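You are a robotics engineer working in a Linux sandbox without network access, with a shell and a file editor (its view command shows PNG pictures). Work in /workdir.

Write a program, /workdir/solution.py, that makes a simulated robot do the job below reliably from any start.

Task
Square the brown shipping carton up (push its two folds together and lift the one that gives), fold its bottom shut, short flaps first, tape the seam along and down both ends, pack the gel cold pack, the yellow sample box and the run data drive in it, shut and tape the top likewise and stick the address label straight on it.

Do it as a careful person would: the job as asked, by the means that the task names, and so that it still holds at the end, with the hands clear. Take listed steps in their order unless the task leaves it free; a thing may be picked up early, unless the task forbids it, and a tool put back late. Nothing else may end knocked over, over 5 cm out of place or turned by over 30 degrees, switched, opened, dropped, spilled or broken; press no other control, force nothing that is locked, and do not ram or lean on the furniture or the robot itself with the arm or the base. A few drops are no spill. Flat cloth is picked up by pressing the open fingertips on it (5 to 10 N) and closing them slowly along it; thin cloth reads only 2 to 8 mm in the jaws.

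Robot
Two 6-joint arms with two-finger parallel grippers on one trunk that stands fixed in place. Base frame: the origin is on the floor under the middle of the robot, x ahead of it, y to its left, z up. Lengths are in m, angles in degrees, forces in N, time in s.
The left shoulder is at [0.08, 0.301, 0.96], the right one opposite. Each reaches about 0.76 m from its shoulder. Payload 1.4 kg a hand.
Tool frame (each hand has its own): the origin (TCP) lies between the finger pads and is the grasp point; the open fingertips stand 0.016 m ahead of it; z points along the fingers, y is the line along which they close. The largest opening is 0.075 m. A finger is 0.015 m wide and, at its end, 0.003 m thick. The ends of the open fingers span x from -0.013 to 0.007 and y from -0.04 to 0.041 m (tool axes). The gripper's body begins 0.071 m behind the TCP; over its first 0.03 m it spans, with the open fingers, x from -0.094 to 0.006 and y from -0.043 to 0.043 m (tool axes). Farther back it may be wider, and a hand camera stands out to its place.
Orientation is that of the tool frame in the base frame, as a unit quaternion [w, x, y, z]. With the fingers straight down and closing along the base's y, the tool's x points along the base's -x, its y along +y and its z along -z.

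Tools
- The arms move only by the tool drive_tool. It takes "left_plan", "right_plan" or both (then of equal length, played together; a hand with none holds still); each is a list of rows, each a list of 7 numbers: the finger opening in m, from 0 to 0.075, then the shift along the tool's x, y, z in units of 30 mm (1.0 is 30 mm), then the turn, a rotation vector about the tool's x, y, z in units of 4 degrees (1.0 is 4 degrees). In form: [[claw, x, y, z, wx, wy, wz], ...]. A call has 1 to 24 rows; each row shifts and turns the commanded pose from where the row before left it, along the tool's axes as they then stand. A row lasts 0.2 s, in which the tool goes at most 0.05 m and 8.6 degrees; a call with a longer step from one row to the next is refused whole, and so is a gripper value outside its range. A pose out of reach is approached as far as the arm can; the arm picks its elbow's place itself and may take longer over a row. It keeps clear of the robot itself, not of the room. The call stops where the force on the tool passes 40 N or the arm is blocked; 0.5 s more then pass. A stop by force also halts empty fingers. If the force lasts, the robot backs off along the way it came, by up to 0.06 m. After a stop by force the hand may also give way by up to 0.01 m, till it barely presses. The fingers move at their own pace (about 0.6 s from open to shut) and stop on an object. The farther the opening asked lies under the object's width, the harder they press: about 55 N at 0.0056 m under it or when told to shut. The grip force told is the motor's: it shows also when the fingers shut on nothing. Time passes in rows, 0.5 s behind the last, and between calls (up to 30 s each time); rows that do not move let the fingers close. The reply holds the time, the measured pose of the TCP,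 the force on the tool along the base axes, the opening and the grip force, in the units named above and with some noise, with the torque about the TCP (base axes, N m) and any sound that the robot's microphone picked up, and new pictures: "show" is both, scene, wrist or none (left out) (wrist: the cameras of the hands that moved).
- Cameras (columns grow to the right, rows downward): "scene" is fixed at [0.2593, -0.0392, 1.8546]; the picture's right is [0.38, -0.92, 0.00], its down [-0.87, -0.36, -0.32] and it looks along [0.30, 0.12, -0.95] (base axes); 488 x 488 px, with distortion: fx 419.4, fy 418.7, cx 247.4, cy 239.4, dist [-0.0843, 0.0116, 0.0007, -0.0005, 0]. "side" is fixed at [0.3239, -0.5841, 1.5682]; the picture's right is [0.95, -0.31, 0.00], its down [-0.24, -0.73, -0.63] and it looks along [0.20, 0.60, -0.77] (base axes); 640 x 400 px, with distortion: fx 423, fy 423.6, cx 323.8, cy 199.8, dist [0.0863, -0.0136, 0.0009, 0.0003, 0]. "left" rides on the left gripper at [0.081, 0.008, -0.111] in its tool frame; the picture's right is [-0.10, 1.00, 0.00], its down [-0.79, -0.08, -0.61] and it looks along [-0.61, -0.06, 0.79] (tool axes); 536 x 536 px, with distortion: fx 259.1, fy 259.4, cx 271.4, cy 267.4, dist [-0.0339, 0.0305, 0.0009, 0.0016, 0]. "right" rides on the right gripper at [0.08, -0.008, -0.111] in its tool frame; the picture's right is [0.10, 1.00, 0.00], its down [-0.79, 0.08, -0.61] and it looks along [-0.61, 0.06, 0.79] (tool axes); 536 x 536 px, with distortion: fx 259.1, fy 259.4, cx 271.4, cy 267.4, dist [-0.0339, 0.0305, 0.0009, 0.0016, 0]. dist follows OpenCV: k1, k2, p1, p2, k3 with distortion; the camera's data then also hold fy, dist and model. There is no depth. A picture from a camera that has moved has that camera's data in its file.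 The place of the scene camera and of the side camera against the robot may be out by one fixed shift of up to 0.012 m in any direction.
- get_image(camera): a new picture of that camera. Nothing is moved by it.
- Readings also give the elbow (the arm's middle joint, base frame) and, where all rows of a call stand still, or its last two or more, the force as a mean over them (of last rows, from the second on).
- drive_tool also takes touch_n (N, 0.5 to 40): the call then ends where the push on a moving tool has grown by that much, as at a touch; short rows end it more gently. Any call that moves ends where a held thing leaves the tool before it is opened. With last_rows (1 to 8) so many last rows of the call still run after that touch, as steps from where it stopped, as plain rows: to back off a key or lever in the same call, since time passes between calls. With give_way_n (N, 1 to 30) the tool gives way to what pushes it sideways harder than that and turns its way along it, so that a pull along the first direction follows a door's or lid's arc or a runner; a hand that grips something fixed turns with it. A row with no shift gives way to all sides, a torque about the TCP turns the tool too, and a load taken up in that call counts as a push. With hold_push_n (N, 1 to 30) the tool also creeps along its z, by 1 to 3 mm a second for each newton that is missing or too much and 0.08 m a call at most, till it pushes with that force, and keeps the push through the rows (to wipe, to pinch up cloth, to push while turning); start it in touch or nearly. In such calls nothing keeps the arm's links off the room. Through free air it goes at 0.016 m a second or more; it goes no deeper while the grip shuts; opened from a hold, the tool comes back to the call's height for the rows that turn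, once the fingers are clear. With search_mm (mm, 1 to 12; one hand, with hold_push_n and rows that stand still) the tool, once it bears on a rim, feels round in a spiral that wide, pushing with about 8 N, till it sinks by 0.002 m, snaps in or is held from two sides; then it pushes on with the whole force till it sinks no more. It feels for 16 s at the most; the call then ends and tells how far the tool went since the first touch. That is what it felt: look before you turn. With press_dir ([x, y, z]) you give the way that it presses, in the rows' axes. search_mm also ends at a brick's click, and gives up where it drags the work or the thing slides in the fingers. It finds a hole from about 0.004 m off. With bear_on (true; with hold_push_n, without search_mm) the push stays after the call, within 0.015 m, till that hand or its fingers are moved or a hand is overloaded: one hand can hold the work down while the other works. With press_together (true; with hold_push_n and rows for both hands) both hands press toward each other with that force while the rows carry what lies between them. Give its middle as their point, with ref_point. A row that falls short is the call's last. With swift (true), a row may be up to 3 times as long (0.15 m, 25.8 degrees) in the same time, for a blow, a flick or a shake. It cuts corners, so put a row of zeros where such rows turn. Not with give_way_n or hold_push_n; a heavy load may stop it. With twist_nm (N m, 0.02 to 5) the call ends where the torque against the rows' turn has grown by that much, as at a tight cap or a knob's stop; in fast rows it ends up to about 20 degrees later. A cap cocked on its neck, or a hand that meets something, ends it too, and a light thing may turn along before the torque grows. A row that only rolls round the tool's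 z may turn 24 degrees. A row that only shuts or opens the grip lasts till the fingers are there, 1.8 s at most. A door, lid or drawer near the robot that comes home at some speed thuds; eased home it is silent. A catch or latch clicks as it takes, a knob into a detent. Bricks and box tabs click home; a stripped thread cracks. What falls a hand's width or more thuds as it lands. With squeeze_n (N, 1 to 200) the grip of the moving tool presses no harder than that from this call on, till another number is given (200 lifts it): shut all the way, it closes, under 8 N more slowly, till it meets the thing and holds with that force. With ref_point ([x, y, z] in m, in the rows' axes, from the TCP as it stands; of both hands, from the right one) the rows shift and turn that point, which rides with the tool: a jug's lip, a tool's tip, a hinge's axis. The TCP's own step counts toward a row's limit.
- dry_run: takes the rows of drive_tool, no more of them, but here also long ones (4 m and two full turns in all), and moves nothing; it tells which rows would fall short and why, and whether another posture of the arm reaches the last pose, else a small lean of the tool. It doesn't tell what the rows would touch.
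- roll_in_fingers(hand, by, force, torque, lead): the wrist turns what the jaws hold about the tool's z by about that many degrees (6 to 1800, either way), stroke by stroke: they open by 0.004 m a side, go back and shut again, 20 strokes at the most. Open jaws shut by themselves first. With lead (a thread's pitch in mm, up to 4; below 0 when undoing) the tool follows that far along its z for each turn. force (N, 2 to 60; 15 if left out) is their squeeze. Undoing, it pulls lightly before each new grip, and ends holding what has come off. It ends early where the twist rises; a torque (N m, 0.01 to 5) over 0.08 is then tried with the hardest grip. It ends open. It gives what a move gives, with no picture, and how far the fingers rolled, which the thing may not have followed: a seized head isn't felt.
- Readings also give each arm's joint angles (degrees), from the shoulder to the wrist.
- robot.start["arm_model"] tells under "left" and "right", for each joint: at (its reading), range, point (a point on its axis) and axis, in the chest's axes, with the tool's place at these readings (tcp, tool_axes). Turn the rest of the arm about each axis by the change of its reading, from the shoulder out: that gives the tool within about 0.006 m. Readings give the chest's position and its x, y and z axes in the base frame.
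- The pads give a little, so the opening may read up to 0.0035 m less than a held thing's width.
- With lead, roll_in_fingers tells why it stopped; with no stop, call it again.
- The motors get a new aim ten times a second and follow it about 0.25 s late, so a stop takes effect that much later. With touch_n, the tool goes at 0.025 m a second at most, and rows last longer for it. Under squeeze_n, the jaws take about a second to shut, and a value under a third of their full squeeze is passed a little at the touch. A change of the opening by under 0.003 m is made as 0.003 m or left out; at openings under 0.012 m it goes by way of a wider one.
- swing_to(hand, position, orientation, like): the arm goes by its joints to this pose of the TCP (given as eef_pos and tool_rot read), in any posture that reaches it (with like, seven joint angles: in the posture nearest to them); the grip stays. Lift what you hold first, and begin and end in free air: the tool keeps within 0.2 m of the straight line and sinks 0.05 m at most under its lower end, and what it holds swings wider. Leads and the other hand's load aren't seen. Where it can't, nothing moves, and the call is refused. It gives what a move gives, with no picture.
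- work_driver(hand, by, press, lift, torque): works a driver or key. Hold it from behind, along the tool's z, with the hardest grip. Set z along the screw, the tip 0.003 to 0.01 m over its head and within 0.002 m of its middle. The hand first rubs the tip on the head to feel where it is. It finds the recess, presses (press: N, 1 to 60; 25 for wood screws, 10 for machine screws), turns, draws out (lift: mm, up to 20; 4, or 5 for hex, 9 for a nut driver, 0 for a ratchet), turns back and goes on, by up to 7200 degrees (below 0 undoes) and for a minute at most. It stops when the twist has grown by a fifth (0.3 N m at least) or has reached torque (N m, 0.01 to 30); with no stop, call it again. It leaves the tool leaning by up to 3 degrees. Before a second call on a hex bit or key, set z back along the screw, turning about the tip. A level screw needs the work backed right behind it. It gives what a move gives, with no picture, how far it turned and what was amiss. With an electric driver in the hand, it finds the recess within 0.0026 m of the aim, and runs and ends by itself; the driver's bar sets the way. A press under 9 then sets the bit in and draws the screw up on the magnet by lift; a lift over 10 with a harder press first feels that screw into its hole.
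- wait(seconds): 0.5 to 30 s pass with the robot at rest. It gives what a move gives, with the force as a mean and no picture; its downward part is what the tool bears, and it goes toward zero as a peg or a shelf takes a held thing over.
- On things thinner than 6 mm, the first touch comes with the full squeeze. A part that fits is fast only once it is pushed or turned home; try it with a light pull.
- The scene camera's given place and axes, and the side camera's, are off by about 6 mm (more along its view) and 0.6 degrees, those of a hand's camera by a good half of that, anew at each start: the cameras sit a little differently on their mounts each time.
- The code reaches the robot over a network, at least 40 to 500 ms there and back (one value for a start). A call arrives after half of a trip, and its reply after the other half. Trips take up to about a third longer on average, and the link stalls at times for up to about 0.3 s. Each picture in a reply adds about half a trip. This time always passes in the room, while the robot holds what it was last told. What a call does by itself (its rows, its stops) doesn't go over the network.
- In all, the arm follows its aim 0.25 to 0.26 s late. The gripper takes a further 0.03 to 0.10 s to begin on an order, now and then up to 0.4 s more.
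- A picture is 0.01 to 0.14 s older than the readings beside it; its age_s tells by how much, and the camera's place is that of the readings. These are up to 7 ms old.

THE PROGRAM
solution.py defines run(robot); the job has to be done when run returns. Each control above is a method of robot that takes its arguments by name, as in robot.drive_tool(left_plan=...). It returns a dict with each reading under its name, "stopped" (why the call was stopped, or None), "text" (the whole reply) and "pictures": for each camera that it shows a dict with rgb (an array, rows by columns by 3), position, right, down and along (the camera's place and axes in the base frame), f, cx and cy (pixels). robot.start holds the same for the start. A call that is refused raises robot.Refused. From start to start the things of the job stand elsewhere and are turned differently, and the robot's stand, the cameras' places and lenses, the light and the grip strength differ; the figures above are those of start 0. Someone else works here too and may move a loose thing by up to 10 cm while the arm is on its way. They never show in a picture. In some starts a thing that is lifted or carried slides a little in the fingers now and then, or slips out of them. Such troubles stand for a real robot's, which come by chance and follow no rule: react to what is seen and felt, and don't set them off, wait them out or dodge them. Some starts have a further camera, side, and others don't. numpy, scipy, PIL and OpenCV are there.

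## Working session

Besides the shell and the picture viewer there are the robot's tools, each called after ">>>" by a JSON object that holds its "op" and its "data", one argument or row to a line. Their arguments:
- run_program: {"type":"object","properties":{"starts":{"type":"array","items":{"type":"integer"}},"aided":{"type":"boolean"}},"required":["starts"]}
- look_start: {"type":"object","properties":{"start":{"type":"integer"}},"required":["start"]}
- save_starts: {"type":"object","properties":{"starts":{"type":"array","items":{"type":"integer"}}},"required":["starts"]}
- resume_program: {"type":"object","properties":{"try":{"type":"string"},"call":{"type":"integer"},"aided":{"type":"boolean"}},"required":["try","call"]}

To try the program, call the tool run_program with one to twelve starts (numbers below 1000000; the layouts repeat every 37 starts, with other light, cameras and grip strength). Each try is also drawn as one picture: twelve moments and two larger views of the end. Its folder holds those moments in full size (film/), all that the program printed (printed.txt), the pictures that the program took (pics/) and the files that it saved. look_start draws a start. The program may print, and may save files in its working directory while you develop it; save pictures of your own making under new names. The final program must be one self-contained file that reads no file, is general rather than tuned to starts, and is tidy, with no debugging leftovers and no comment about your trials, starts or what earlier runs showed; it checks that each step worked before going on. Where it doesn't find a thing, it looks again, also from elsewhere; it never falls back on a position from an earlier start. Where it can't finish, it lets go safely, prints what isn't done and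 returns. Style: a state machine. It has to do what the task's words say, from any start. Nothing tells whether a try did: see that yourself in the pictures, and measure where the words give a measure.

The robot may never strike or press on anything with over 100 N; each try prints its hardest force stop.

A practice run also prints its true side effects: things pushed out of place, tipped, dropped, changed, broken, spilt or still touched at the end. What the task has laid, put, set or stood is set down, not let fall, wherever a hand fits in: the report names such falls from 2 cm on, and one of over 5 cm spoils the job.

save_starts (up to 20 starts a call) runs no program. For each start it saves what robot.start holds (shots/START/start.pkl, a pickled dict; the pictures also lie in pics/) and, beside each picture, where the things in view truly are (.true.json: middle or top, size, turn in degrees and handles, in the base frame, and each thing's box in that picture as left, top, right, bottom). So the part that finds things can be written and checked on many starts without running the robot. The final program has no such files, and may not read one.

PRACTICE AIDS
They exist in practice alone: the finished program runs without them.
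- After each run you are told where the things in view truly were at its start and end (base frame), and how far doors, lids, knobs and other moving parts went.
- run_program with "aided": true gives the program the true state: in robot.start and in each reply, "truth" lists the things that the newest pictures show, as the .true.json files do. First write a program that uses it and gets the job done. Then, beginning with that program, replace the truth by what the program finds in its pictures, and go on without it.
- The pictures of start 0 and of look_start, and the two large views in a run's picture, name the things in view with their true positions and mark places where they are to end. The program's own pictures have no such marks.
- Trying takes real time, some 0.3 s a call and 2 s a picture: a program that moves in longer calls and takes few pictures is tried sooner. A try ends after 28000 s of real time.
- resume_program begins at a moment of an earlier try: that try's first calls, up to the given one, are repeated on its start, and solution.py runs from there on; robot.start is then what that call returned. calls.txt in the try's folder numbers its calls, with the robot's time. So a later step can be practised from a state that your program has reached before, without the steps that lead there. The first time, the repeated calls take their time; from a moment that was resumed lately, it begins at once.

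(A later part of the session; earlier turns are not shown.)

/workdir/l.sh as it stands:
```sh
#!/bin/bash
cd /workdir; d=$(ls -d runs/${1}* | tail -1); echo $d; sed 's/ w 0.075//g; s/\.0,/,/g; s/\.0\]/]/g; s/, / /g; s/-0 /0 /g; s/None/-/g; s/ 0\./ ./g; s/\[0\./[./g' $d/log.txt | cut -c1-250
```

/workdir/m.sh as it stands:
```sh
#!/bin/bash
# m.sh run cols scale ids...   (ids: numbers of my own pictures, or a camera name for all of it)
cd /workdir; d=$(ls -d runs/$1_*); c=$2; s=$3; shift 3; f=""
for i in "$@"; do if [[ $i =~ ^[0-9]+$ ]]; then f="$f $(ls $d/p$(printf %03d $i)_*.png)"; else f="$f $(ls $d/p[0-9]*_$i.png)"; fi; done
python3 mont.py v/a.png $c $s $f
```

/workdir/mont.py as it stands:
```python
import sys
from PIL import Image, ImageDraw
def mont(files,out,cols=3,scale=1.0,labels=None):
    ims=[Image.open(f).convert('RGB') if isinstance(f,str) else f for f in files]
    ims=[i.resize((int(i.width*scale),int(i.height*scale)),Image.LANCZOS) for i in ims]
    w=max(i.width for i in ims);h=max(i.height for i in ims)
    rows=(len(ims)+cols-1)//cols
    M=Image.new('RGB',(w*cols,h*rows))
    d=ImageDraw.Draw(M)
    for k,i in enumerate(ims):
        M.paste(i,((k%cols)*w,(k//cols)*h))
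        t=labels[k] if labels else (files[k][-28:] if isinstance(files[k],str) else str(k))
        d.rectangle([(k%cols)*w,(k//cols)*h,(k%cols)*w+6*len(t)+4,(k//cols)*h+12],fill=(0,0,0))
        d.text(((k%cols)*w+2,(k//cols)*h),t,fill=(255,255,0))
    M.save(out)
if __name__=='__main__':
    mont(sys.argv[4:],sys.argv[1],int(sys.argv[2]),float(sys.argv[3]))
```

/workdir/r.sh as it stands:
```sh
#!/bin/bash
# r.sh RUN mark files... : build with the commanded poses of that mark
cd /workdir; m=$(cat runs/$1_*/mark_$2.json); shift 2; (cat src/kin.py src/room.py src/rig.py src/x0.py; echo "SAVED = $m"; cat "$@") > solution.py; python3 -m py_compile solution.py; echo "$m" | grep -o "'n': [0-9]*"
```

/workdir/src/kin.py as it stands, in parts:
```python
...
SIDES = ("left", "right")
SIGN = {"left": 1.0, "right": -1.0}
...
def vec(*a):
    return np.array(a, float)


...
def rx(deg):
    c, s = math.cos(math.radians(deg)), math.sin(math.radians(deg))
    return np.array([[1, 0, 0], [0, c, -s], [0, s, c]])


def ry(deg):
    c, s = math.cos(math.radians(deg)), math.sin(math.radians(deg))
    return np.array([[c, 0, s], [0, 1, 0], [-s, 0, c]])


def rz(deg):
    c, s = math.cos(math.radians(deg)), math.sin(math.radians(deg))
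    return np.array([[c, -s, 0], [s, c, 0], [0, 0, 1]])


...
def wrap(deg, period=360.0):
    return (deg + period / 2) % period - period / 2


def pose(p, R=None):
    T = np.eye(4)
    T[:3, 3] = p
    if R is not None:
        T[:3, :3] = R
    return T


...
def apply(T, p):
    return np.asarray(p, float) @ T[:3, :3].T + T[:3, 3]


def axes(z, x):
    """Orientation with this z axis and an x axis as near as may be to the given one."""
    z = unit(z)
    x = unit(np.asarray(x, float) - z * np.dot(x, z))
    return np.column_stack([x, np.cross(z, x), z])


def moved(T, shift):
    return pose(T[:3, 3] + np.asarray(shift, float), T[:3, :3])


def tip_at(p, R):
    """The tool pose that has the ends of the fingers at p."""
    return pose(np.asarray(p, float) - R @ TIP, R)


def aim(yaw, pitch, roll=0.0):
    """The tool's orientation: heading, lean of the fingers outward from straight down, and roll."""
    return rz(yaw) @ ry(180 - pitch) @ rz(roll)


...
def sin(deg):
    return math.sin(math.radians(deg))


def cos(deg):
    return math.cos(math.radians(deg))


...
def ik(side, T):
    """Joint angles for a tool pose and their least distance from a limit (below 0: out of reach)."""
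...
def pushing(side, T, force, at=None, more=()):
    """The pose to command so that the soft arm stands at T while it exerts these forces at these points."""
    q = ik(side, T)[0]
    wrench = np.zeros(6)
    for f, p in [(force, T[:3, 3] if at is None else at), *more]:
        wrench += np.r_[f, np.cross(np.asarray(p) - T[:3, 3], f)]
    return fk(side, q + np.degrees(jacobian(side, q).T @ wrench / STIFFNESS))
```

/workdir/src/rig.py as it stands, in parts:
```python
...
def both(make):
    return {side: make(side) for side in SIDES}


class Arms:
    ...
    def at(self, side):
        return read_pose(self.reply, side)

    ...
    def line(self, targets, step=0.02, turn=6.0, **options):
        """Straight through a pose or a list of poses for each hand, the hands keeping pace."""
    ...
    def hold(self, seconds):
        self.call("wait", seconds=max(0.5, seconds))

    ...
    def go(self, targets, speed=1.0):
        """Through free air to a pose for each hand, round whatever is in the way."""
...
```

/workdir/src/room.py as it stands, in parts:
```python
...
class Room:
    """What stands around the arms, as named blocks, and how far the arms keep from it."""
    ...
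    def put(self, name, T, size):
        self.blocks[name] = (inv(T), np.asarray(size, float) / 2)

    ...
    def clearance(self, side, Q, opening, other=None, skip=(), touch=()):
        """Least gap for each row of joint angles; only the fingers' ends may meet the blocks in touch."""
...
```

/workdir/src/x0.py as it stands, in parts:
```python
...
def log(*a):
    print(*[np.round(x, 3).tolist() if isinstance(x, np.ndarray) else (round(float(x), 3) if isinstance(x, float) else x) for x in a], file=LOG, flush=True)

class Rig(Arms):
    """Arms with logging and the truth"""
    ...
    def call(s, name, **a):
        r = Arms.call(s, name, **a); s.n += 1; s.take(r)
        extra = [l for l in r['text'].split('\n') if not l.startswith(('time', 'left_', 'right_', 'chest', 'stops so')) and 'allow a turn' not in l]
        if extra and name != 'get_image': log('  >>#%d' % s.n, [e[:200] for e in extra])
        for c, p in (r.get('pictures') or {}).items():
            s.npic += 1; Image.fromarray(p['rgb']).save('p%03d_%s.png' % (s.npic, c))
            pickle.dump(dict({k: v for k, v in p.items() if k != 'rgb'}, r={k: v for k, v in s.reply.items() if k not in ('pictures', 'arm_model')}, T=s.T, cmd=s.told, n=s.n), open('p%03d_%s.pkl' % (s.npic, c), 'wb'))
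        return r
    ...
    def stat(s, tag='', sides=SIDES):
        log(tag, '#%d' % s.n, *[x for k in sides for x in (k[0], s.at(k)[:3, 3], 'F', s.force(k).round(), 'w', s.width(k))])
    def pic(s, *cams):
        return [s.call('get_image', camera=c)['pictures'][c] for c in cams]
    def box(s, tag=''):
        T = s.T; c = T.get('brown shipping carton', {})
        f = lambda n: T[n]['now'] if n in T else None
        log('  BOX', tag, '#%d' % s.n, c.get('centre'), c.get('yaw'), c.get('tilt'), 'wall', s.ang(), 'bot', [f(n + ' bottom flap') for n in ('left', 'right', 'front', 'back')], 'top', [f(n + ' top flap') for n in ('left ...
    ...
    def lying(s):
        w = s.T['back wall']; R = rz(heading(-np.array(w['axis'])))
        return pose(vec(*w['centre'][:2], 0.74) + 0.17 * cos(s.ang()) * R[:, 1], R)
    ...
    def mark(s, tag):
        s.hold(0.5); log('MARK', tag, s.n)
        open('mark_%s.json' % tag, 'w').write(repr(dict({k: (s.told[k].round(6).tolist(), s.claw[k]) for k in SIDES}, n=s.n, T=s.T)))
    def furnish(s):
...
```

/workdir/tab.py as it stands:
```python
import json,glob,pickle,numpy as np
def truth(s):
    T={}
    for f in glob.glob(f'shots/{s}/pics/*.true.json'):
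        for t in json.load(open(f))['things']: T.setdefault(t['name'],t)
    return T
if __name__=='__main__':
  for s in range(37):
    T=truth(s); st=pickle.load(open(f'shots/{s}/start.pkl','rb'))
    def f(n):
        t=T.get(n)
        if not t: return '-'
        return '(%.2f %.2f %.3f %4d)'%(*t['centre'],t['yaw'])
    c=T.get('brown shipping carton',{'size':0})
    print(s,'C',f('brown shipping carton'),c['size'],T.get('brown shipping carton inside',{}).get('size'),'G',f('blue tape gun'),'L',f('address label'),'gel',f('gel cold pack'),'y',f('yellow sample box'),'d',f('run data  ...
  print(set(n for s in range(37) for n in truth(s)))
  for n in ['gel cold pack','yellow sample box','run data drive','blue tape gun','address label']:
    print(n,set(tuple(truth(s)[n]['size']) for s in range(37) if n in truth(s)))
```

```bash
cd /workdir && cat src/rig.py src/x0.py src/x1.py src/e6.py
```

```text
class GiveUp(Exception):
    """The job can't be carried on."""


def read_pose(reply, side):
    w, x, y, z = reply[side + "_tool_rot"]
    return pose(reply[side + "_eef_pos"], Rotation.from_quat([x, y, z, w]).as_matrix())


def other_side(side):
    return SIDES[side == "left"]


def both(make):
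    return {side: make(side) for side in SIDES}


class Arms:
    """Moves both arms through poses in the base frame and keeps track of what they were told."""

    def __init__(self, robot, room):
        self.robot, self.room, self.reply = robot, room, robot.start
        self.told = both(self.at)
        self.claw = both(lambda side: 0.075)
        self.unsure = set()

    def at(self, side):
        return read_pose(self.reply, side)

    def force(self, side):
        return np.array(self.reply[side + "_wrist_force"], float)

    def width(self, side):
        return self.reply[side + "_grip_width"]

    def joints(self, side):
        return np.delete(np.array(self.reply[side + "_joint angles"], float), 2)

    def balls(self, side):
        return self.room.balls(side, self.joints(side), self.claw[side])

    def call(self, name, **arguments):
        reply = getattr(self.robot, name)(**arguments)
        if name != "get_image":
            self.reply = reply
        return reply

    def rows(self, side, poses):
        rows = []
        for T in poses:
            step = inv(self.told[side]) @ T
            row = [self.claw[side], *(step[:3, 3] / 0.03), *(np.degrees(rotvec(step[:3, :3])) / 4)]
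            rows.append([float(v) for v in row])
            self.told[side] = T
        return rows

    def play(self, paths, **options):
        """One row for each pose. False if the arms were stopped or fell short."""
        count = max(len(path) for path in paths.values())
        paths = {side: list(path) + [path[-1]] * (count - len(path)) for side, path in paths.items()}
        for first in range(0, count, 24):
            plans = {side + "_plan": self.rows(side, path[first:first + 24]) for side, path in paths.items()}
            reply = self.call("drive_tool", **plans, **options)
            if reply["stopped"] or "out of reach" in reply["text"]:
                for side in SIDES if reply["stopped"] else paths:
                    self.told[side] = self.at(side)
                    self.unsure.add(side)
                return False
        return True

    def line(self, targets, step=0.02, turn=6.0, **options):
        """Straight through a pose or a list of poses for each hand, the hands keeping pace."""
        targets = {side: T if isinstance(T, list) else [T] for side, T in targets.items()}
        paths = {side: [self.told[side]] for side in targets}
        for i in range(max(len(poses) for poses in targets.values())):
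            legs = {side: (paths[side][-1], poses[min(i, len(poses) - 1)]) for side, poses in targets.items()}
            spans = [inv(a) @ b for a, b in legs.values()]
            count = max(max(np.linalg.norm(D[:3, 3]) / step, angle_of(D[:3, :3]) / turn, 1) for D in spans)
            count = math.ceil(count - 1e-6)
            for side, (a, b) in legs.items():
                paths[side] += [blend(a, b, (k + 1) / count) for k in range(count)]
        return self.play({side: path[1:] for side, path in paths.items()}, **options)

    def hold(self, seconds):
        self.call("wait", seconds=max(0.5, seconds))

    def grip(self, side, opening, **options):
        self.claw[side] = opening
        return self.play({side: [self.told[side]]}, **options)

    def anchor(self, side):
        """After a stop the commanded pose is known only roughly: set it afresh, in free air."""
        q = np.clip(self.joints(side), Q_LOW + 1, Q_HIGH - 1)
        T = fk(side, q)
        x, y, z, w = Rotation.from_matrix(T[:3, :3]).as_quat()
        try:
            self.call("swing_to", hand=side, position=T[:3, 3].tolist(), orientation=[w, x, y, z],
                      like=np.insert(q, 2, 0).tolist())
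        except self.robot.Refused:
            return
        self.told[side] = T
        self.unsure.discard(side)

    def route(self, side, goal, other, speed):
        start = ik(side, self.told[side])[0]
        nodes = self.room.route(side, start, ik(side, goal)[0], max(self.claw[side], self.width(side)), other)
        if nodes is None:
            return None
        Q = np.vstack([np.linspace(a, b, int(np.abs(b - a).max() / 0.5) + 2) for a, b in zip(nodes, nodes[1:])])
        T = arm_points(side, Q)[4]
        turns = np.degrees(np.linalg.norm(rotvec(T[1:, :3, :3] @ T[:-1, :3, :3].transpose(0, 2, 1)), axis=1))
        effort = np.maximum.reduce([np.linalg.norm(np.diff(T[:, :3, 3], axis=0), axis=1) / 0.044, turns / 7.6,
                                    np.abs(np.diff(Q, axis=0)).max(1) / 10])
        gone = np.r_[0, np.cumsum(effort / speed + 1e-9)]
        marks = np.linspace(0, gone[-1], math.ceil(gone[-1]) + 1)[1:]
        return np.column_stack([np.interp(marks, gone, Q[:, j]) for j in range(6)])

    def go(self, targets, speed=1.0):
        """Through free air to a pose for each hand, round whatever is in the way."""
        targets = dict(targets)
        while targets:
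            routes = {side: self.route(side, T, self.balls(other_side(side)), speed) for side, T in targets.items()}
            routes = {side: Q for side, Q in routes.items() if Q is not None}
            if not routes:
                raise GiveUp("there is no free way for the %s arm" % " or ".join(targets))
            if len(routes) == 2:
                count = max(len(Q) for Q in routes.values())
                left, right = (routes[side][np.minimum(np.arange(count), len(routes[side]) - 1)] for side in SIDES)
                moving = self.room.balls("right", right, self.claw["right"])
                if self.room.clearance("left", left, self.claw["left"], moving, skip=("",)).min() < 0.03:
                    del routes["right"]
            if not self.play({side: list(arm_points(side, Q)[4]) for side, Q in routes.items()}):
                return False
            for side in routes:
                del targets[side]
                if side in self.unsure:
                    self.anchor(side)
        return True

    def fitness(self, side, poses, opening=None, other=None, skip=(), touch=()):
        """How well the arm can take these poses: 1 with ample reach and room, below 0 not at all."""
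        solutions = []
        for T in poses:
            solutions.append(ik(side, T))
            if solutions[-1][1] < -15:
                return solutions[-1][1] / 5
        Q = np.array([q for q, _ in solutions])
        gap = self.room.clearance(side, Q, self.claw[side] if opening is None else opening, other, skip, touch).min()
        return min(min(margin for _, margin in solutions) / 15, gap / 0.025, 1.0)

    def choose(self, side, options, make, **terms):
        """The first of the options whose poses suit the arm best, and its fitness."""
        best, top = None, -math.inf
        for option in options:
            value = self.fitness(side, make(option), **terms)
            if value > top + 0.02:
                best, top = option, value
                if top >= 0.99:
                    break
        return best, top

import json, pickle, time
from PIL import Image
LOG = open('log.txt', 'w')
def log(*a):
    print(*[np.round(x, 3).tolist() if isinstance(x, np.ndarray) else (round(float(x), 3) if isinstance(x, float) else x) for x in a], file=LOG, flush=True)

class Rig(Arms):
    """Arms with logging and the truth"""
    def __init__(s, robot, room=None):
        Arms.__init__(s, robot, room or Room()); s.n = 0; s.npic = 0; s.T = {}
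        if 'SAVED' in globals():
            s.n = SAVED['n']; s.T = SAVED['T']
            for k in SIDES: s.told[k] = np.array(SAVED[k][0]); s.claw[k] = SAVED[k][1]
        s.take(s.reply)
    def take(s, r):
        for t in r.get('truth', []): s.T[t['name'].replace('brown shipping carton ', '')] = t
    def call(s, name, **a):
        r = Arms.call(s, name, **a); s.n += 1; s.take(r)
        extra = [l for l in r['text'].split('\n') if not l.startswith(('time', 'left_', 'right_', 'chest', 'stops so')) and 'allow a turn' not in l]
        if extra and name != 'get_image': log('  >>#%d' % s.n, [e[:200] for e in extra])
        for c, p in (r.get('pictures') or {}).items():
            s.npic += 1; Image.fromarray(p['rgb']).save('p%03d_%s.png' % (s.npic, c))
            pickle.dump(dict({k: v for k, v in p.items() if k != 'rgb'}, r={k: v for k, v in s.reply.items() if k not in ('pictures', 'arm_model')}, T=s.T, cmd=s.told, n=s.n), open('p%03d_%s.pkl' % (s.npic, c), 'wb'))
        return r
    def play(s, paths, **kw):
        for k, p in paths.items():
            m = [ik(k, T)[1] for T in p]
            if min(m) < 0: log('!! margin #%d' % (s.n + 1), k, float(min(m)), ik(k, p[int(np.argmin(m))])[0].round())
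        return Arms.play(s, paths, **kw)
    def choose(s, side, options, make, **terms):
        o, v = Arms.choose(s, side, options, make, **terms); log('!! chose' if v < 0.2 else 'chose', side, o, float(v)); return o, v
    def stat(s, tag='', sides=SIDES):
        log(tag, '#%d' % s.n, *[x for k in sides for x in (k[0], s.at(k)[:3, 3], 'F', s.force(k).round(), 'w', s.width(k))])
    def pic(s, *cams):
        return [s.call('get_image', camera=c)['pictures'][c] for c in cams]
    def box(s, tag=''):
        T = s.T; c = T.get('brown shipping carton', {})
        f = lambda n: T[n]['now'] if n in T else None
        log('  BOX', tag, '#%d' % s.n, c.get('centre'), c.get('yaw'), c.get('tilt'), 'wall', s.ang(), 'bot', [f(n + ' bottom flap') for n in ('left', 'right', 'front', 'back')], 'top', [f(n + ' top flap') for n in ('left', 'right', 'front', 'back')])
    def ang(s): return round(180 - s.T['back wall']['now'], 1)
    def lying(s):
        w = s.T['back wall']; R = rz(heading(-np.array(w['axis'])))
        return pose(vec(*w['centre'][:2], 0.74) + 0.17 * cos(s.ang()) * R[:, 1], R)
    def boxframe(s):
        """centre of the squared box: x toward the top flaps, y toward the left wall, z toward the back wall"""
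        w = s.T['back wall']; X = -unit(w['axis']); d = np.array(w['centre']) - w['pivot']; Y = unit(d - X * (d @ X))
        if 'back bottom flap' in s.T: Y = -unit(s.T['back bottom flap']['axis']) if abs(np.array(s.T['back bottom flap']['axis']) @ Y) > 0.998 else Y
        R = axes(np.cross(X, Y), X); return pose(np.array(w['centre']) - R @ vec(0, 0.085 * cos(s.ang()) * -1, 0.087), R)
    def gun(s):
        t = s.T['blue tape gun']; return pose(t['handles'][0], rz(heading(np.array(t['centre']) - t['handles'][0]) - 10.5))
    def mark(s, tag):
        s.hold(0.5); log('MARK', tag, s.n)
        open('mark_%s.json' % tag, 'w').write(repr(dict({k: (s.told[k].round(6).tolist(), s.claw[k]) for k in SIDES}, n=s.n, T=s.T)))
    def furnish(s):
        r = s.room; T = s.T
        r.put('table', pose((0.7, 0, 0.69)), (1.0, 2, 0.1))
        for n, t in T.items():
            if 'size' in t and 'centre' in t and 'carton' not in n and 'gun' not in n and 'board' not in n: r.put(n, pose(t['centre'], rz(t['yaw'])), t['size'])
        if 'address label' in T:
            t = T['address label']; r.put('feeder', pose(vec(*t['centre'][:2], 0.782), rz(t['yaw'] + 90)) @ pose((0.026, 0, 0)), (0.12, 0.12, 0.075))
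        if 'carton leaflet' in T:
            t = T['carton leaflet']; P = pose(vec(*t['centre'][:2], 0.74), rz(t['yaw'] + 90))
            for i in range(3): r.put('leaflet%d' % i, P @ pose((0.03 * i, 0, 0.044 + 0.088 * i)), (0.19 - 0.06 * i, 0.42, 0.088))
        if 'blue tape gun' in T and T['blue tape gun']['centre'][2] < 0.79:
            G = s.gun(); r.put('gun handle', G, (0.13, 0.024, 0.035)); r.put('gun roll', G @ pose((0.127, 0.026, 0)), (0.1, 0.1, 0.058)); r.put('gun nose', G @ pose((0.21, -0.02, 0)), (0.08, 0.05, 0.058))
        else: r.drop('gun')

CAM = {'left': pose([0.081, 0.008, -0.111], axes([-0.61, -0.06, 0.79], [-0.10, 1.0, 0])), 'right': pose([0.08, -0.008, -0.111], axes([-0.61, 0.06, 0.79], [0.10, 1.0, 0]))}

def carry(g, path, f=7):
    """path: box poses (x tube axis, y long side); both hands press on the short walls"""
    def hand(side, Bx, o, gap=0, f=0):
        s = SIGN[side]; e, d, flip, up = o; D = ry(d)[:, 0]; z = sin(e) * D + vec(0, -s * cos(e), 0)
        p = apply(Bx, [0, s * (0.124 + gap + 0.008 * abs(sin(e))), up])
        T = tip_at(p, Bx[:3, :3] @ axes(z, flip * D))
        return pushing(side, T, Bx[:3, 1] * -s * f, p) if f else T
    g.room.drop('box')
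    for up in (0, 0.025):
        opts = [(e, d, fl, up) for e in (35, 42, 25, 15) for fl in (1, -1) for d in range(-180, 180, 10)]
        O = both(lambda k: g.choose(k, opts, lambda o: [hand(k, B, o, gp) for B in (path[0], path[len(path) // 2], path[-1]) for gp in (0.035, -0.02)], opening=0.06))
        if min(v for _, v in O.values()) > 0.3: break
    O = both(lambda k: O[k][0])
    g.claw = both(lambda k: 0.06)
    g.room.put('box', path[0], (0.27, 0.25, 0.18))
    g.go(both(lambda k: hand(k, path[0], O[k], 0.035)))
    g.line(both(lambda k: [hand(k, path[0], O[k], 0, 0), hand(k, path[0], O[k], 0, f)]), step=0.012); g.stat('held')
    for i in range(1, len(path), 2):
        g.line(both(lambda k: [hand(k, B, O[k], 0, f) for B in path[i:i + 2]]), step=0.012); g.stat('t'); g.pic('scene'); g.box()
    g.line(both(lambda k: hand(k, path[-1], O[k], 0.035)), step=0.012)
    g.room.put('box', path[-1], (0.27, 0.25, 0.18))

def turning(B0, B1, n=10):
    out = [B0]
    for t in np.linspace(0, 1, n):
        B = blend(B0, B1, t); B[2, 3] = 0.74 + np.abs(B[2, :3]) @ vec(0.135, 0.124, 0.089) + 0.012; out.append(B)
    return out + [moved(B1, (0, 0, -0.004))]

def run(robot):
    g = Rig(robot); g.furnish(); F = g.lying(); B0 = F @ pose((0, 0, 0.089)); g.room.put('box', B0, (0.27, 0.25, 0.18))
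    T = g.at('left'); g.line(dict(left=[moved(T, (0, 0, 0.02)), moved(T, (-0.05, 0, 0.05))]))
    carry(g, turning(B0, pose((0.43, 0.025, 0.875), rz(2) @ ry(90)))); g.pic('side', 'scene'); g.box(); log(g.boxframe())
    g.mark('stand')
```

View /workdir/start0/pics/000_side.png

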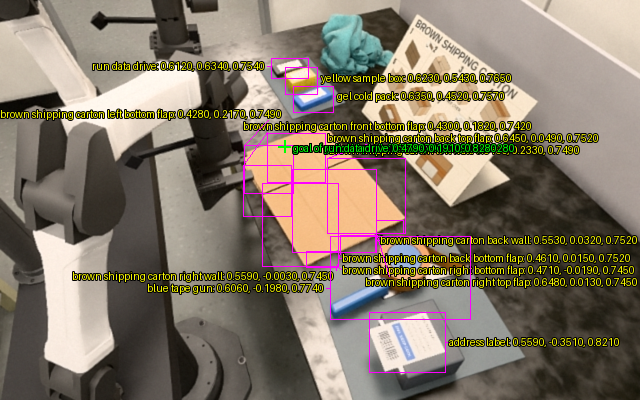

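```bash
cd /workdir && ls runs/017_start3 | head -50; cat runs/017_start3/mark_end.json | cut -c1-6000; sed -n '/def opening/,$p' runs/017_start3/solution.py
```

```text
calls.txt
cmd.pkl
film
film.png
log.txt
mark_end.json
p001_scene.pkl
p001_scene.png
p002_side.pkl
p002_side.png
p003_side.pkl
p003_side.png
p004_side.pkl
p004_side.png
p005_side.pkl
p005_side.png
p006_side.pkl
p006_side.png
p007_side.pkl
p007_side.png
p008_side.pkl
p008_side.png
p009_side.pkl
p009_side.png
p010_side.pkl
p010_side.png
p011_side.pkl
p011_side.png
pics
printed.txt
solution.py
{'left': ([[0.090607, 0.761334, 0.641998, 0.33432], [0.995753, -0.07982, -0.045876, 0.065408], [0.016317, 0.643428, -0.765333, 0.722595], [0.0, 0.0, 0.0, 1.0]], 0.0), 'right': ([[-0.982073, 0.038225, 0.184582, 0.46149], [0.166259, 0.637085, 0.752649, -0.11735], [-0.088825, 0.769845, -0.632019, 0.892324], [0.0, 0.0, 0.0, 1.0]], 0.0), 'n': 50, 'T': {'brown shipping carton': {'name': 'brown shipping carton', 'centre': [0.498, 0.079, 0.742], 'size': [0.24, 0.101, 0.004], 'yaw': -84.0, 'tilt': 0, 'foot_top_z': [0.74, 0.743]}, 'gel cold pack': {'name': 'gel cold pack', 'centre': [0.426, 0.609, 0.757], 'size': [0.115, 0.056, 0.024], 'yaw': -134.0, 'tilt': 0, 'foot_top_z': [0.745, 0.769]}, 'inside': {'name': 'brown shipping carton inside', 'top': [0.454, 0.074, 0.828], 'size': [0.228, 0.158], 'yaw': -84.0}, 'yellow sample box': {'name': 'yellow sample box', 'centre': [0.485, 0.538, 0.765], 'size': [0.085, 0.056, 0.04], 'yaw': -137.0, 'tilt': 0, 'foot_top_z': [0.745, 0.785]}, 'run data drive': {'name': 'run data drive', 'centre': [0.544, 0.467, 0.754], 'size': [0.11, 0.054, 0.018], 'yaw': -141.0, 'tilt': 0, 'foot_top_z': [0.745, 0.763]}, 'address label': {'name': 'address label', 'centre': [0.391, -0.358, 0.821], 'size': [0.076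, 0.114, 0.0], 'yaw': -88.0, 'tilt': 0, 'foot_top_z': [0.82, 0.821]}, 'back bottom flap': {'name': 'brown shipping carton back bottom flap', 'centre': [0.404, 0.073, 0.915], 'handles': [[0.374, 0.031, 0.915]], 'moves': 'turns', 'axis': [0.1, -1.0, 0.0], 'pivot': [0.447, 0.077, 0.915], 'now': 0.0, 'shut_open': [90.0, 0.0]}, 'right bottom flap': {'name': 'brown shipping carton right bottom flap', 'centre': [0.42, -0.05, 0.829], 'handles': [[0.386, -0.054, 0.801]], 'moves': 'turns', 'axis': [0.0, -0.02, -1.0], 'pivot': [0.463, -0.045, 0.829], 'now': -0.0, 'shut_open': [90.0, 0.0]}, 'front bottom flap': {'name': 'brown shipping carton front bottom flap', 'centre': [0.405, 0.069, 0.742], 'handles': [[0.366, 0.105, 0.742]], 'moves': 'turns', 'axis': [-0.1, 1.0, 0.0], 'pivot': [0.448, 0.074, 0.742], 'now': -0.0, 'shut_open': [90.0, 0.0]}, 'back wall': {'name': 'brown shipping carton back wall', 'centre': [0.498, 0.082, 0.915], 'moves': 'turns', 'axis': [-1.0, -0.1, 0.0], 'pivot': [0.51, -0.037, 0.913], 'now': 88.9, 'shut_open': [90.0, 0.0]}, 'left bottom flap': {'name': 'brown shipping carton left bottom flap', 'centre': [0.396, 0.193, 0.829], 'handles': [[0.362, 0.19, 0.856]], 'moves': 'turns', 'axis': [0.0, 0.02, 1.0], 'pivot': [0.439, 0.197, 0.829], 'now': 0.0, 'shut_open': [90.0, 0.0]}, 'blue tape gun': {'name': 'blue tape gun', 'centre': [0.43, -0.203, 0.774], 'size': [0.307, 0.125, 0.058], 'yaw': 12.0, 'tilt': 0, 'foot_top_z': [0.745, 0.803], 'handles': [[0.342, -0.239, 0.774]]}, 'left wall': {'name': 'brown shipping carton left wall', 'centre': [0.486, 0.202, 0.829], 'moves': 'turns', 'axis': [-1.0, -0.1, 0.0], 'pivot': [0.486, 0.202, 0.914], 'now': 91.1, 'shut_open': [90.0, 0.0]}, 'back top flap': {'name': 'brown shipping carton back top flap', 'centre': [0.591, 0.091,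 0.915], 'handles': [[0.626, 0.095, 0.915]], 'moves': 'turns', 'axis': [-0.1, 1.0, 0.0], 'pivot': [0.548, 0.087, 0.915], 'now': 0.0, 'shut_open': [90.0, 0.0]}, 'outgoing goods board': {'name': 'outgoing goods board', 'centre': [0.485, 0.538, 0.742], 'size': [0.18, 0.28, 0.005], 'yaw': -140.0, 'tilt': 0, 'foot_top_z': [0.74, 0.745]}, 'front top flap': {'name': 'brown shipping carton front top flap', 'centre': [0.591, 0.088, 0.742], 'handles': [[0.626, 0.091, 0.742]], 'moves': 'turns', 'axis': [0.1, -1.0, 0.0], 'pivot': [0.548, 0.084, 0.742], 'now': 0.3, 'shut_open': [90.0, 0.0]}, 'label feeder': {'name': 'label feeder', 'centre': [0.417, -0.357, 0.782], 'size': [0.12, 0.118, 0.075], 'yaw': -88.0, 'tilt': 0, 'foot_top_z': [0.745, 0.82]}, 'packing tool board': {'name': 'packing tool board', 'centre': [0.443, -0.281, 0.742], 'size': [0.29, 0.34, 0.005], 'yaw': -88.0, 'tilt': 0, 'foot_top_z': [0.74, 0.745]}, 'left top flap': {'name': 'brown shipping carton left top flap', 'centre': [0.57, 0.268, 0.802], 'handles': [[0.604, 0.272, 0.802]], 'moves': 'turns', 'axis': [0.07, -0.7, -0.71], 'pivot': [0.527, 0.264, 0.802], 'now': 0.0, 'shut_open': [90.0, 0.0]}}}
def opening(g, drag=0.04):
    g.claw['left'] = 0.0; g.claw['right'] = 0.0
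    g.go(left=pose((0.3, 0.4, 0.95), tool(0, 10)), right=pose((0.3, -0.2, 0.95), tool(0, 10))); g.pic('scene', 'side')
    F = g.flat()
    def H(side, y, z, t=0, f=0, fz=0):
        s = SIGN[side]; p = apply(F, [0, y, z])
        return pushing(side, tipat(p, F[:3, :3] @ rx(-s * t) @ ry(180 - 8)), F[:3, :3] @ vec(0, -s * f, -fz), p)
    def st(tag):
        o = [tag, g.ang(), 'backz', g.T['back wall']['centre'][2]]
        for k in SIDES:
            T = inv(F) @ g.at(k); o += [k[0], (apply(T, [0, 0, 0.016]) * 1000).round(), np.round(g.r[k + '_wrist_force'])]
        log(*o)
    L = lambda *a, **k: H('left', *a, **k); Rr = lambda *a, **k: H('right', *a, **k)
    g.go(left=L(0.0, 0.10), right=Rr(-0.28, 0.15))
    g.line(left=[L(0.0, 0.03), L(0.0, 0.011, fz=12), L(drag, 0.011, fz=12, f=-6), L(drag, 0.06)], step=0.012); g.pic('side'); F = g.flat()
    tl, tr = 10, -5
    g.line(left=L(0.135, 0.04, tl), right=Rr(-0.305, 0.04, tr))
    g.line(left=L(0.135, 0, tl, fz=3), right=Rr(-0.305, 0, tr, fz=3), step=0.006)
    for f, z in ((9, 0), (18, 0.003), (25, 0.006), (25, 0.014), (22, 0.024), (18, 0.04), (13, 0.06), (9, 0.09), (5, 0.12)):
        a = math.asin((z + 0.006) / 0.17)
        g.line(left=L(0.123, 0, tl, f * 0.9, 6), right=Rr(-0.123 - 0.17 * math.cos(a), z, tr + z * 200, f, 2 if z == 0 else -0.5), step=0.01, turn=2); st((f, z))
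    for group in ((55, 70, 85, 100), (110, 122)):
        Ls, Rs = [], []
        for a in group:
            d = np.interp(a, [48, 110], [0, 0.16]); c, s = math.cos(math.radians(a)), math.sin(math.radians(a))
            Ls.append(L(0.125 - d, 0.001, max(tl, a - 62), 3, 1)); Rs.append(Rr(-0.121 - 0.16 * c - d, 0.16 * s, tr + a * 0.4, 2))
        g.line(left=Ls, right=Rs, step=0.01, turn=4); st(a)
    g.line(right=[Rr(-0.13 - 0.15 * math.cos(math.radians(a)) - d, 0.15 * math.sin(math.radians(a)), 44) for a in (105, 90, 70, 55)] + [Rr(-0.42, 0.2, 30)], step=0.012)
    g.line(left=[L(0.0, 0.02, 55), L(0.05, 0.2, 20)]); g.pic('side'); g.box('open')

def run(robot):
    g = Rig(robot); opening(g)
    if g.ang() < 20: return
    F = lying(g)
    def pin(F, x, y, z, f=(0, 0, 0)):
        p = apply(F, [x, y, z]); return pushing('left', tipat(p, F[:3, :3] @ axes([1, 0, -0.9], [0, 1, 0])), F[:3, :3] @ vec(*f), p)
    g.go(left=pin(F, -0.19, 0.05, 0.2)); g.line(left=[pin(F, -0.16, 0.0, 0.04), pin(F, -0.115, 0.0, 0.02), pin(F, -0.115, 0.0, 0.005, (0, 0, -10))], step=0.015)
    g.pic('side'); g.box('pinned')
    F = lying(g)
    def W(a, off=0, f=0):
        c, s = math.cos(math.radians(a)), math.sin(math.radians(a)); n = vec(0, s, c)
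        p = apply(F, vec(-0.01, -0.118, 0.004) + 0.14 * vec(0, -c, s) - (0.006 + off) * n)
        return pushing('right', tipat(p, F[:3, :3] @ rx(np.interp(a, [40, 90, 150], [55, 50, 25])) @ ry(172)), F[:3, :3] @ (f * n), p)
    for top in (90, 120, 140, 150, 160):
        a0 = g.ang()
        g.line(right=W(a0, 0.03))
        g.line(right=[W(a, 0, 2) for a in np.linspace(a0, top, 6)], step=0.012); held = g.ang(); f = g.r['right_wrist_force']
        g.line(right=[W(a, 0.02) for a in np.linspace(top, a0, 6)], step=0.015); g.pic('side'); log('#%d' % g.n, 'held', held, f, 'free', g.ang())
    robot.wait(seconds=10); g.n += 1; g.pic('side'); g.box(); robot.wait(seconds=0.5); log(g.n + 1); pickle.dump(g.cmd, open('cmd.pkl', 'wb'))
```

```bash
cd /workdir
cat > /tmp/t1.py <<'E'
exec(open('/workdir/src/kin.py').read()); exec(open('/workdir/src/room.py').read())
room=Room(); room.put('table', pose((0.7, 0, 0.69)), (1.0, 2, 0.1))
def H(side,B,p0,up=0,back=0,dy=0):
    s=SIGN[side]; T=B@pose((-0.10,s*0.122,up),aim(s*dy,p0)); return T@pose((0,0,-back))
def m(side,T):
    q,mg=ik(side,T); return min(mg, room.clearance(side,q[None],0.06)[0]*1000)
print('lying: best pitch with margin>=5')
for yaw in (-30,-15,0,15,30):
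    print('yaw',yaw)
    for x in (0.40,0.44,0.48,0.52):
        row=[]
        for y in (-0.05,0,0.05,0.1,0.15):
            B=pose((x,y,0.829),rz(yaw))
            row.append(max([p for p in range(0,91,5) if min(m(k,H(k,B,p,0,b)) for k in SIDES for b in (0,0.05))>=5] or [-1]))
        print('  ',x,row)
print('standing: least pitch')
for yaw in (0,15,30):
    print('yaw',yaw)
    for x in (0.36,0.40,0.44,0.48,0.52):
        row=[]
        for y in (-0.05,0,0.05,0.1,0.15):
            B=pose((x,y,0.875),rz(yaw)@ry(90))
            row.append(min([p-90 for p in range(30,151,5) if min(m(k,H(k,B,p,0,b)) for k in SIDES for b in (0,0.05))>=5] or [99]))
        print('  ',x,row)
E
python3 /tmp/t1.py
```

```text
lying: best pitch with margin>=5
yaw -30
   0.4 [10, 10, 10, 10, 10]
   0.44 [30, 30, 30, 30, 30]
   0.48 [65, 60, 60, 55, 40]
   0.52 [75, 70, 65, 65, 40]
yaw -15
   0.4 [15, 15, 15, 15, 15]
   0.44 [30, 30, 30, 30, 30]
   0.48 [70, 70, 65, 60, 65]
   0.52 [75, 75, 70, 70, 70]
yaw 0
   0.4 [30, 30, 30, 30, 30]
   0.44 [40, 40, 40, 40, 40]
   0.48 [65, 75, 65, 55, 55]
   0.52 [75, 75, 75, 65, 60]
yaw 15
   0.4 [15, 15, 15, 15, 15]
   0.44 [30, 30, 30, 30, 30]
   0.48 [65, 70, 70, 70, 60]
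   0.52 [70, 75, 75, 75, 65]
yaw 30
   0.4 [10, 10, 10, 10, 10]
   0.44 [30, 30, 30, 30, 30]
   0.48 [60, 60, 65, 70, 70]
   0.52 [65, 70, 75, 75, 80]
standing: least pitch
yaw 0
   0.36 [15, 10, 15, 15, 25]
   0.4 [15, 15, 15, 20, 25]
   0.44 [20, 15, 20, 25, 30]
   0.48 [25, 20, 25, 30, 35]
   0.52 [30, 25, 30, 35, 40]
yaw 15
   0.36 [15, 10, 15, 20, 20]
   0.4 [15, 15, 20, 20, 25]
   0.44 [20, 20, 20, 25, 30]
   0.48 [25, 25, 25, 30, 35]
   0.52 [30, 30, 35, 40, 45]
yaw 30
   0.36 [99, 15, 15, 20, 25]
   0.4 [30, 20, 20, 25, 30]
   0.44 [30, 20, 25, 30, 35]
   0.48 [30, 30, 30, 35, 40]
   0.52 [35, 35, 40, 45, 50]
```

```bash
cd /workdir && cat > src/e7.py <<'E'

def run(robot):
    g = Rig(robot); g.furnish(); F = g.lying(); B0 = F @ pose((0, 0, 0.089)); g.room.put('box', B0, (0.27, 0.25, 0.18))
    T = g.at('left'); g.line(dict(left=[moved(T, (0, 0, 0.02)), moved(T, (-0.05, 0, 0.05))]))
    def hand(side, x, z, gap=0, f=0, fz=0, pitch=25):
        s = SIGN[side]; p = apply(F, [x, s * (0.128 + gap), z])
        return pushing(side, tip_at(p, F[:3, :3] @ rx(-s * 45) @ ry(180 - pitch)), F[:3, :3] @ vec(0, -s * f, fz), p)
    x0 = -0.03
    g.go(both(lambda k: hand(k, x0, 0.089, 0.03)))
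    g.line(both(lambda k: [hand(k, x0, 0.089), hand(k, x0, 0.089, 0, 5)]), step=0.01); g.stat('held'); g.pic('side'); g.box()
    for z in (0.11, 0.13, 0.15, 0.17, 0.19, 0.21):
        g.line(both(lambda k: hand(k, x0, z, 0, 5, 0.5)), step=0.01); g.stat('z'); g.pic('side'); g.box()
    g.mark('hang')
E
./r.sh 017 end src/e7.py && python3 mock.py 3 | tail -5
```

```text
'n': 50
sim time 18
ok
```

>>> {"op": "resume_program", "data": {
  "try": "017_start3",
  "call": 50,
  "aided": true
}}

```text
start 3: the program ran to its end; ended at 154 s after 18 calls; force stops 0; side effects: parcel right is still touched; parcel left is still touched; picture: runs/021_start3/film.png
truly, at the start (base frame, m): brown shipping carton middle [0.489, 0.168, 0.742], turned -91.0 degrees; gel cold pack middle [0.426, 0.609, 0.757], turned -134.0 degrees; brown shipping carton inside top [0.444, 0.168, 0.828], turned -91.0 degrees; yellow sample box middle [0.485, 0.538, 0.765], turned -137.0 degrees; run data drive middle [0.544, 0.467, 0.754], turned -141.0 degrees; address label middle [0.391, -0.358, 0.821], turned -88.0 degrees; brown shipping carton back bottom flap middle [0.392, -0.001, 0.752], turned to 0.0 degrees (shut 90.0, open 0.0); brown shipping carton right bottom flap middle [0.396, -0.036, 0.745], turned to -0.0 degrees (shut 90.0, open 0.0); brown shipping carton front bottom flap middle [0.395, 0.169, 0.742], turned to 0.0 degrees (shut 90.0, open 0.0); brown shipping carton back wall middle [0.486, -0.002, 0.752], turned to 178.0 degrees (shut 90.0, open 0.0); brown shipping carton left bottom flap middle [0.399, 0.204, 0.749], turned to 0.0 degrees (shut 90.0, open 0.0); blue tape gun middle [0.43, -0.203, 0.774], turned 12.0 degrees; brown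 shipping carton left wall middle [0.489, 0.203, 0.749], turned to 2.0 degrees (shut 90.0, open 0.0); brown shipping carton back top flap middle [0.58, -0.004, 0.752], turned to 0.0 degrees (shut 90.0, open 0.0); outgoing goods board middle [0.485, 0.538, 0.742], turned -140.0 degrees; brown shipping carton front top flap middle [0.583, 0.166, 0.742], turned to 0.0 degrees (shut 90.0, open 0.0)
truly, at the end (base frame, m): brown shipping carton middle [0.389, 0.064, 0.867], turned -88.0 degrees; gel cold pack middle [0.426, 0.609, 0.757], turned -134.0 degrees; brown shipping carton inside top [0.451, 0.066, 0.942], turned -88.0 degrees; yellow sample box middle [0.485, 0.538, 0.765], turned -137.0 degrees; run data drive middle [0.544, 0.467, 0.754], turned -141.0 degrees; address label middle [0.391, -0.358, 0.821], turned -88.0 degrees; brown shipping carton right bottom flap middle [0.437, -0.049, 0.983], turned to -0.0 degrees (shut 90.0, open 0.0); brown shipping carton left wall middle [0.464, 0.196, 0.903], turned to 95.3 degrees (shut 90.0, open 0.0); brown shipping carton left bottom flap middle [0.428, 0.194, 0.985], turned to 0.0 degrees (shut 90.0, open 0.0); brown shipping carton right wall middle [0.473, -0.047, 0.9], turned to 95.3 degrees (shut 90.0, open 0.0); brown shipping carton left top flap middle [0.5, 0.198, 0.82], turned to 0.0 degrees (shut 90.0, open 0.0); brown shipping carton right top flap middle [0.508, -0.045, 0.818], turned to -0.0 degrees (shut 90.0, open 0.0); brown shipping carton back wall middle [0.547, 0.085, 0.936], turned to 84.7 degrees (shut 90.0, open 0.0); brown shipping carton back bottom flap middle [0.51, 0.083, 1.022], turned to 0.0 degrees (shut 90.0, open 0.0); brown shipping carton front bottom flap middle [0.352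, 0.062, 0.953], turned to 0.0 degrees (shut 90.0, open 0.0); brown shipping carton back top flap middle [0.584, 0.087, 0.85], turned to 0.0 degrees (shut 90.0, open 0.0)
truly, parts that move: brown shipping carton back bottom flap turns from 90 (shut) to 0 (open) degrees: 0 at the start, 0 to 0 on the way, 0 at the end; brown shipping carton right bottom flap turns from 90 (shut) to 0 (open) degrees: -0 at the start, -0 to -0 on the way, -0 at the end; brown shipping carton front bottom flap turns from 90 (shut) to 0 (open) degrees: 0 at the start, 0 to 0 on the way, 0 at the end; brown shipping carton back wall turns from 90 (shut) to 0 (open) degrees: 178 at the start, 84.7 to 178 on the way, 84.7 at the end; brown shipping carton left bottom flap turns from 90 (shut) to 0 (open) degrees: 0 at the start, 0 to 0 on the way, 0 at the end; brown shipping carton left wall turns from 90 (shut) to 0 (open) degrees: 2 at the start, 2 to 95.3 on the way, 95.3 at the end; brown shipping carton back top flap turns from 90 (shut) to 0 (open) degrees: 0 at the start, 0 to 0 on the way, 0 at the end; brown shipping carton front top flap turns from 90 (shut) to 0 (open) degrees: 0 at the start, 0 to 0.3 on the way, 0.3 at the end
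```

```bash
cd /workdir && ./l.sh; ./m.sh 021 3 0.6 1 3 4 5 6 7
```

```text
runs/021_start3
held #54 l [.45 .211 .842] F [-1 4 0] w .0 r [.472 -0.061 .845] F [-2 -4 1] w .0
  BOX  #55 [.498 .079 .742] -84.0 0 wall 89.9 bot [0 0 0 0] top [0 0 .3 0]
z #56 l [.444 .21 .852] F [0 3 -2] w .0 r [.469 -0.061 .854] F [0 -4 -2] w .0
  BOX  #57 [.489 .076 .749] -84.0 3 wall 90.9 bot [0 0 0 0] top [0 0 .3 0]
z #58 l [.445 .21 .873] F [-2 4 -2] w .0 r [.47 -0.061 .873] F [1 -5 -2] w .0
  BOX  #59 [.479 .073 .765] -84.0 10 wall 93.2 bot [0 0 0 0] top [0 0 .3 0]
z #60 l [.444 .21 .892] F [0 4 -4] w .0 r [.471 -0.061 .894] F [0 -4 -3] w .0
  BOX  #61 [.467 .071 .783] -84.0 17 wall 93.7 bot [0 0 0 0] top [0 0 .3 0]
z #62 l [.445 .21 .913] F [-2 4 -2] w .0 r [.471 -0.061 .913] F [1 -4 -2] w .0
  BOX  #63 [.453 .069 .803] -85.0 26 wall 94.4 bot [0 0 0 0] top [0 0 .3 0]
z #64 l [.445 .209 .932] F [0 3 -4] w .0 r [.471 -0.061 .934] F [2 -4 -2] w .0
  BOX  #65 [.432 .066 .826] -86.0 38 wall 94.5 bot [0 0 0 0] top [0 0 .3 0]
z #66 l [.445 .209 .951] F [1 4 -3] w .0 r [.47 -0.061 .951] F [2 -4 -2] w .0
  BOX  #67 [.359 .065 .931] -90.0 108 wall 95.2 bot [0 0 0 0] top [0 0 .3 0]
MARK hang 68
```

View /workdir/v/a.png

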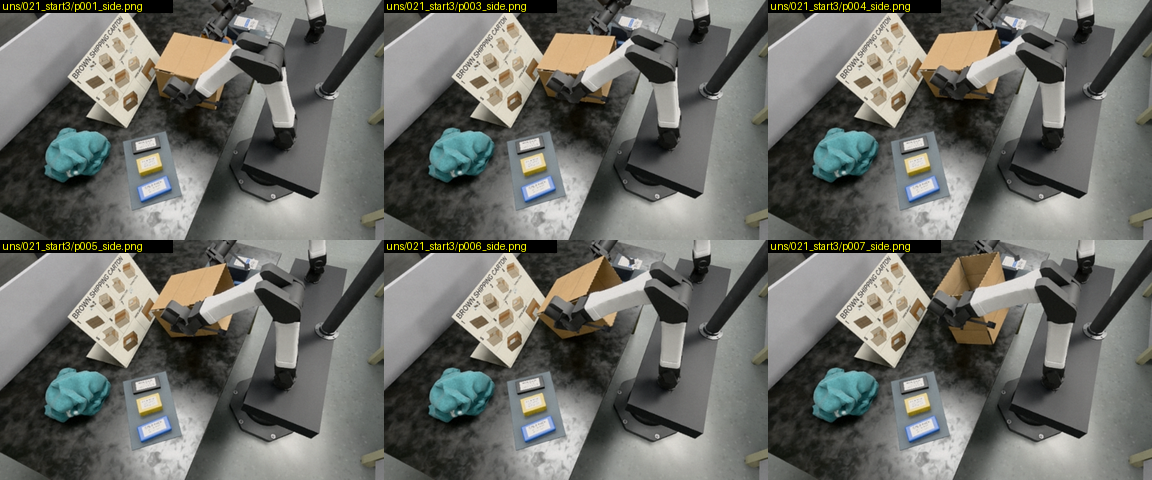

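```bash
cd /workdir
python3 - <<'E'
import re
s=open('/workdir/src/x0.py').read()
s=s.replace("    def gun(s):","""    def standing(s):
        t = s.T['inside']; return pose(vec(*t['top'][:2], 0.74), rz(wrap(t['yaw'] + 90 - 20, 180) + 20))
    def gun(s):""")
open('/workdir/src/x0.py','w').write(s)
E
cat > src/e8.py <<'E'

def run(robot):
    g = Rig(robot); g.furnish(); F = pose((0.498, 0.079, 0.74), rz(6))
    def hand(side, x, z, gap=0, f=0, fz=0, pitch=25):
        s = SIGN[side]; p = apply(F, [x, s * (0.128 + gap), z])
        return pushing(side, tip_at(p, F[:3, :3] @ rx(-s * 45) @ ry(180 - pitch)), F[:3, :3] @ vec(0, -s * f, fz), p)
    x0 = -0.03; out = []
    for i in range(14):
        r = g.call('get_image', camera='side'); out.append((r.get('time'), g.T['brown shipping carton']['tilt']))
        if i % 4 == 3: g.hold(2)
    log(out)
    g.line(both(lambda k: hand(k, x0, 0.162, 0, 5, 0)), step=0.005); g.pic('side'); g.box('down')
    g.line(both(lambda k: hand(k, x0, 0.162, 0.035)), step=0.01); g.pic('side'); g.box('free')
    S = g.standing(); log(S); g.room.put('box', S @ pose((0, 0, 0.135)), (0.18, 0.25, 0.27))
    g.mark('stand')
    def short(side, a, off=0, f=0, lean=30):
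        s = SIGN[side]; n = vec(0, s * cos(a), sin(a))
        p = apply(S, vec(0, s * 0.1205, 0.1825) + 0.055 * vec(0, -s * sin(a), cos(a)) + (0.004 + off) * n)
        return pushing(side, tip_at(p, S[:3, :3] @ axes([0, -s * sin(lean), -cos(lean)], [0, s, 0])), S[:3, :3] @ (-f * n), p)
    g.go(both(lambda k: short(k, 0, 0.035, lean=45)))
    for top in (90, 120, 140):
        g.line(both(lambda k: [short(k, a, 0, 2, 45 - a / 6) for a in np.linspace(0 if top == 90 else 60, top, 6)]), step=0.015); g.stat('in'); g.pic('side'); g.box(top); g.hold(2)
        g.line(both(lambda k: short(k, 50, 0.03, lean=40)), step=0.015); g.pic('side'); g.box('free')
    g.hold(5); g.pic('side'); g.box('later')
    g.mark('short')
E
./r.sh 021 hang src/e8.py && python3 mock.py 3 | tail -5
```

```text
'n': 68
sim time 23
ok
```

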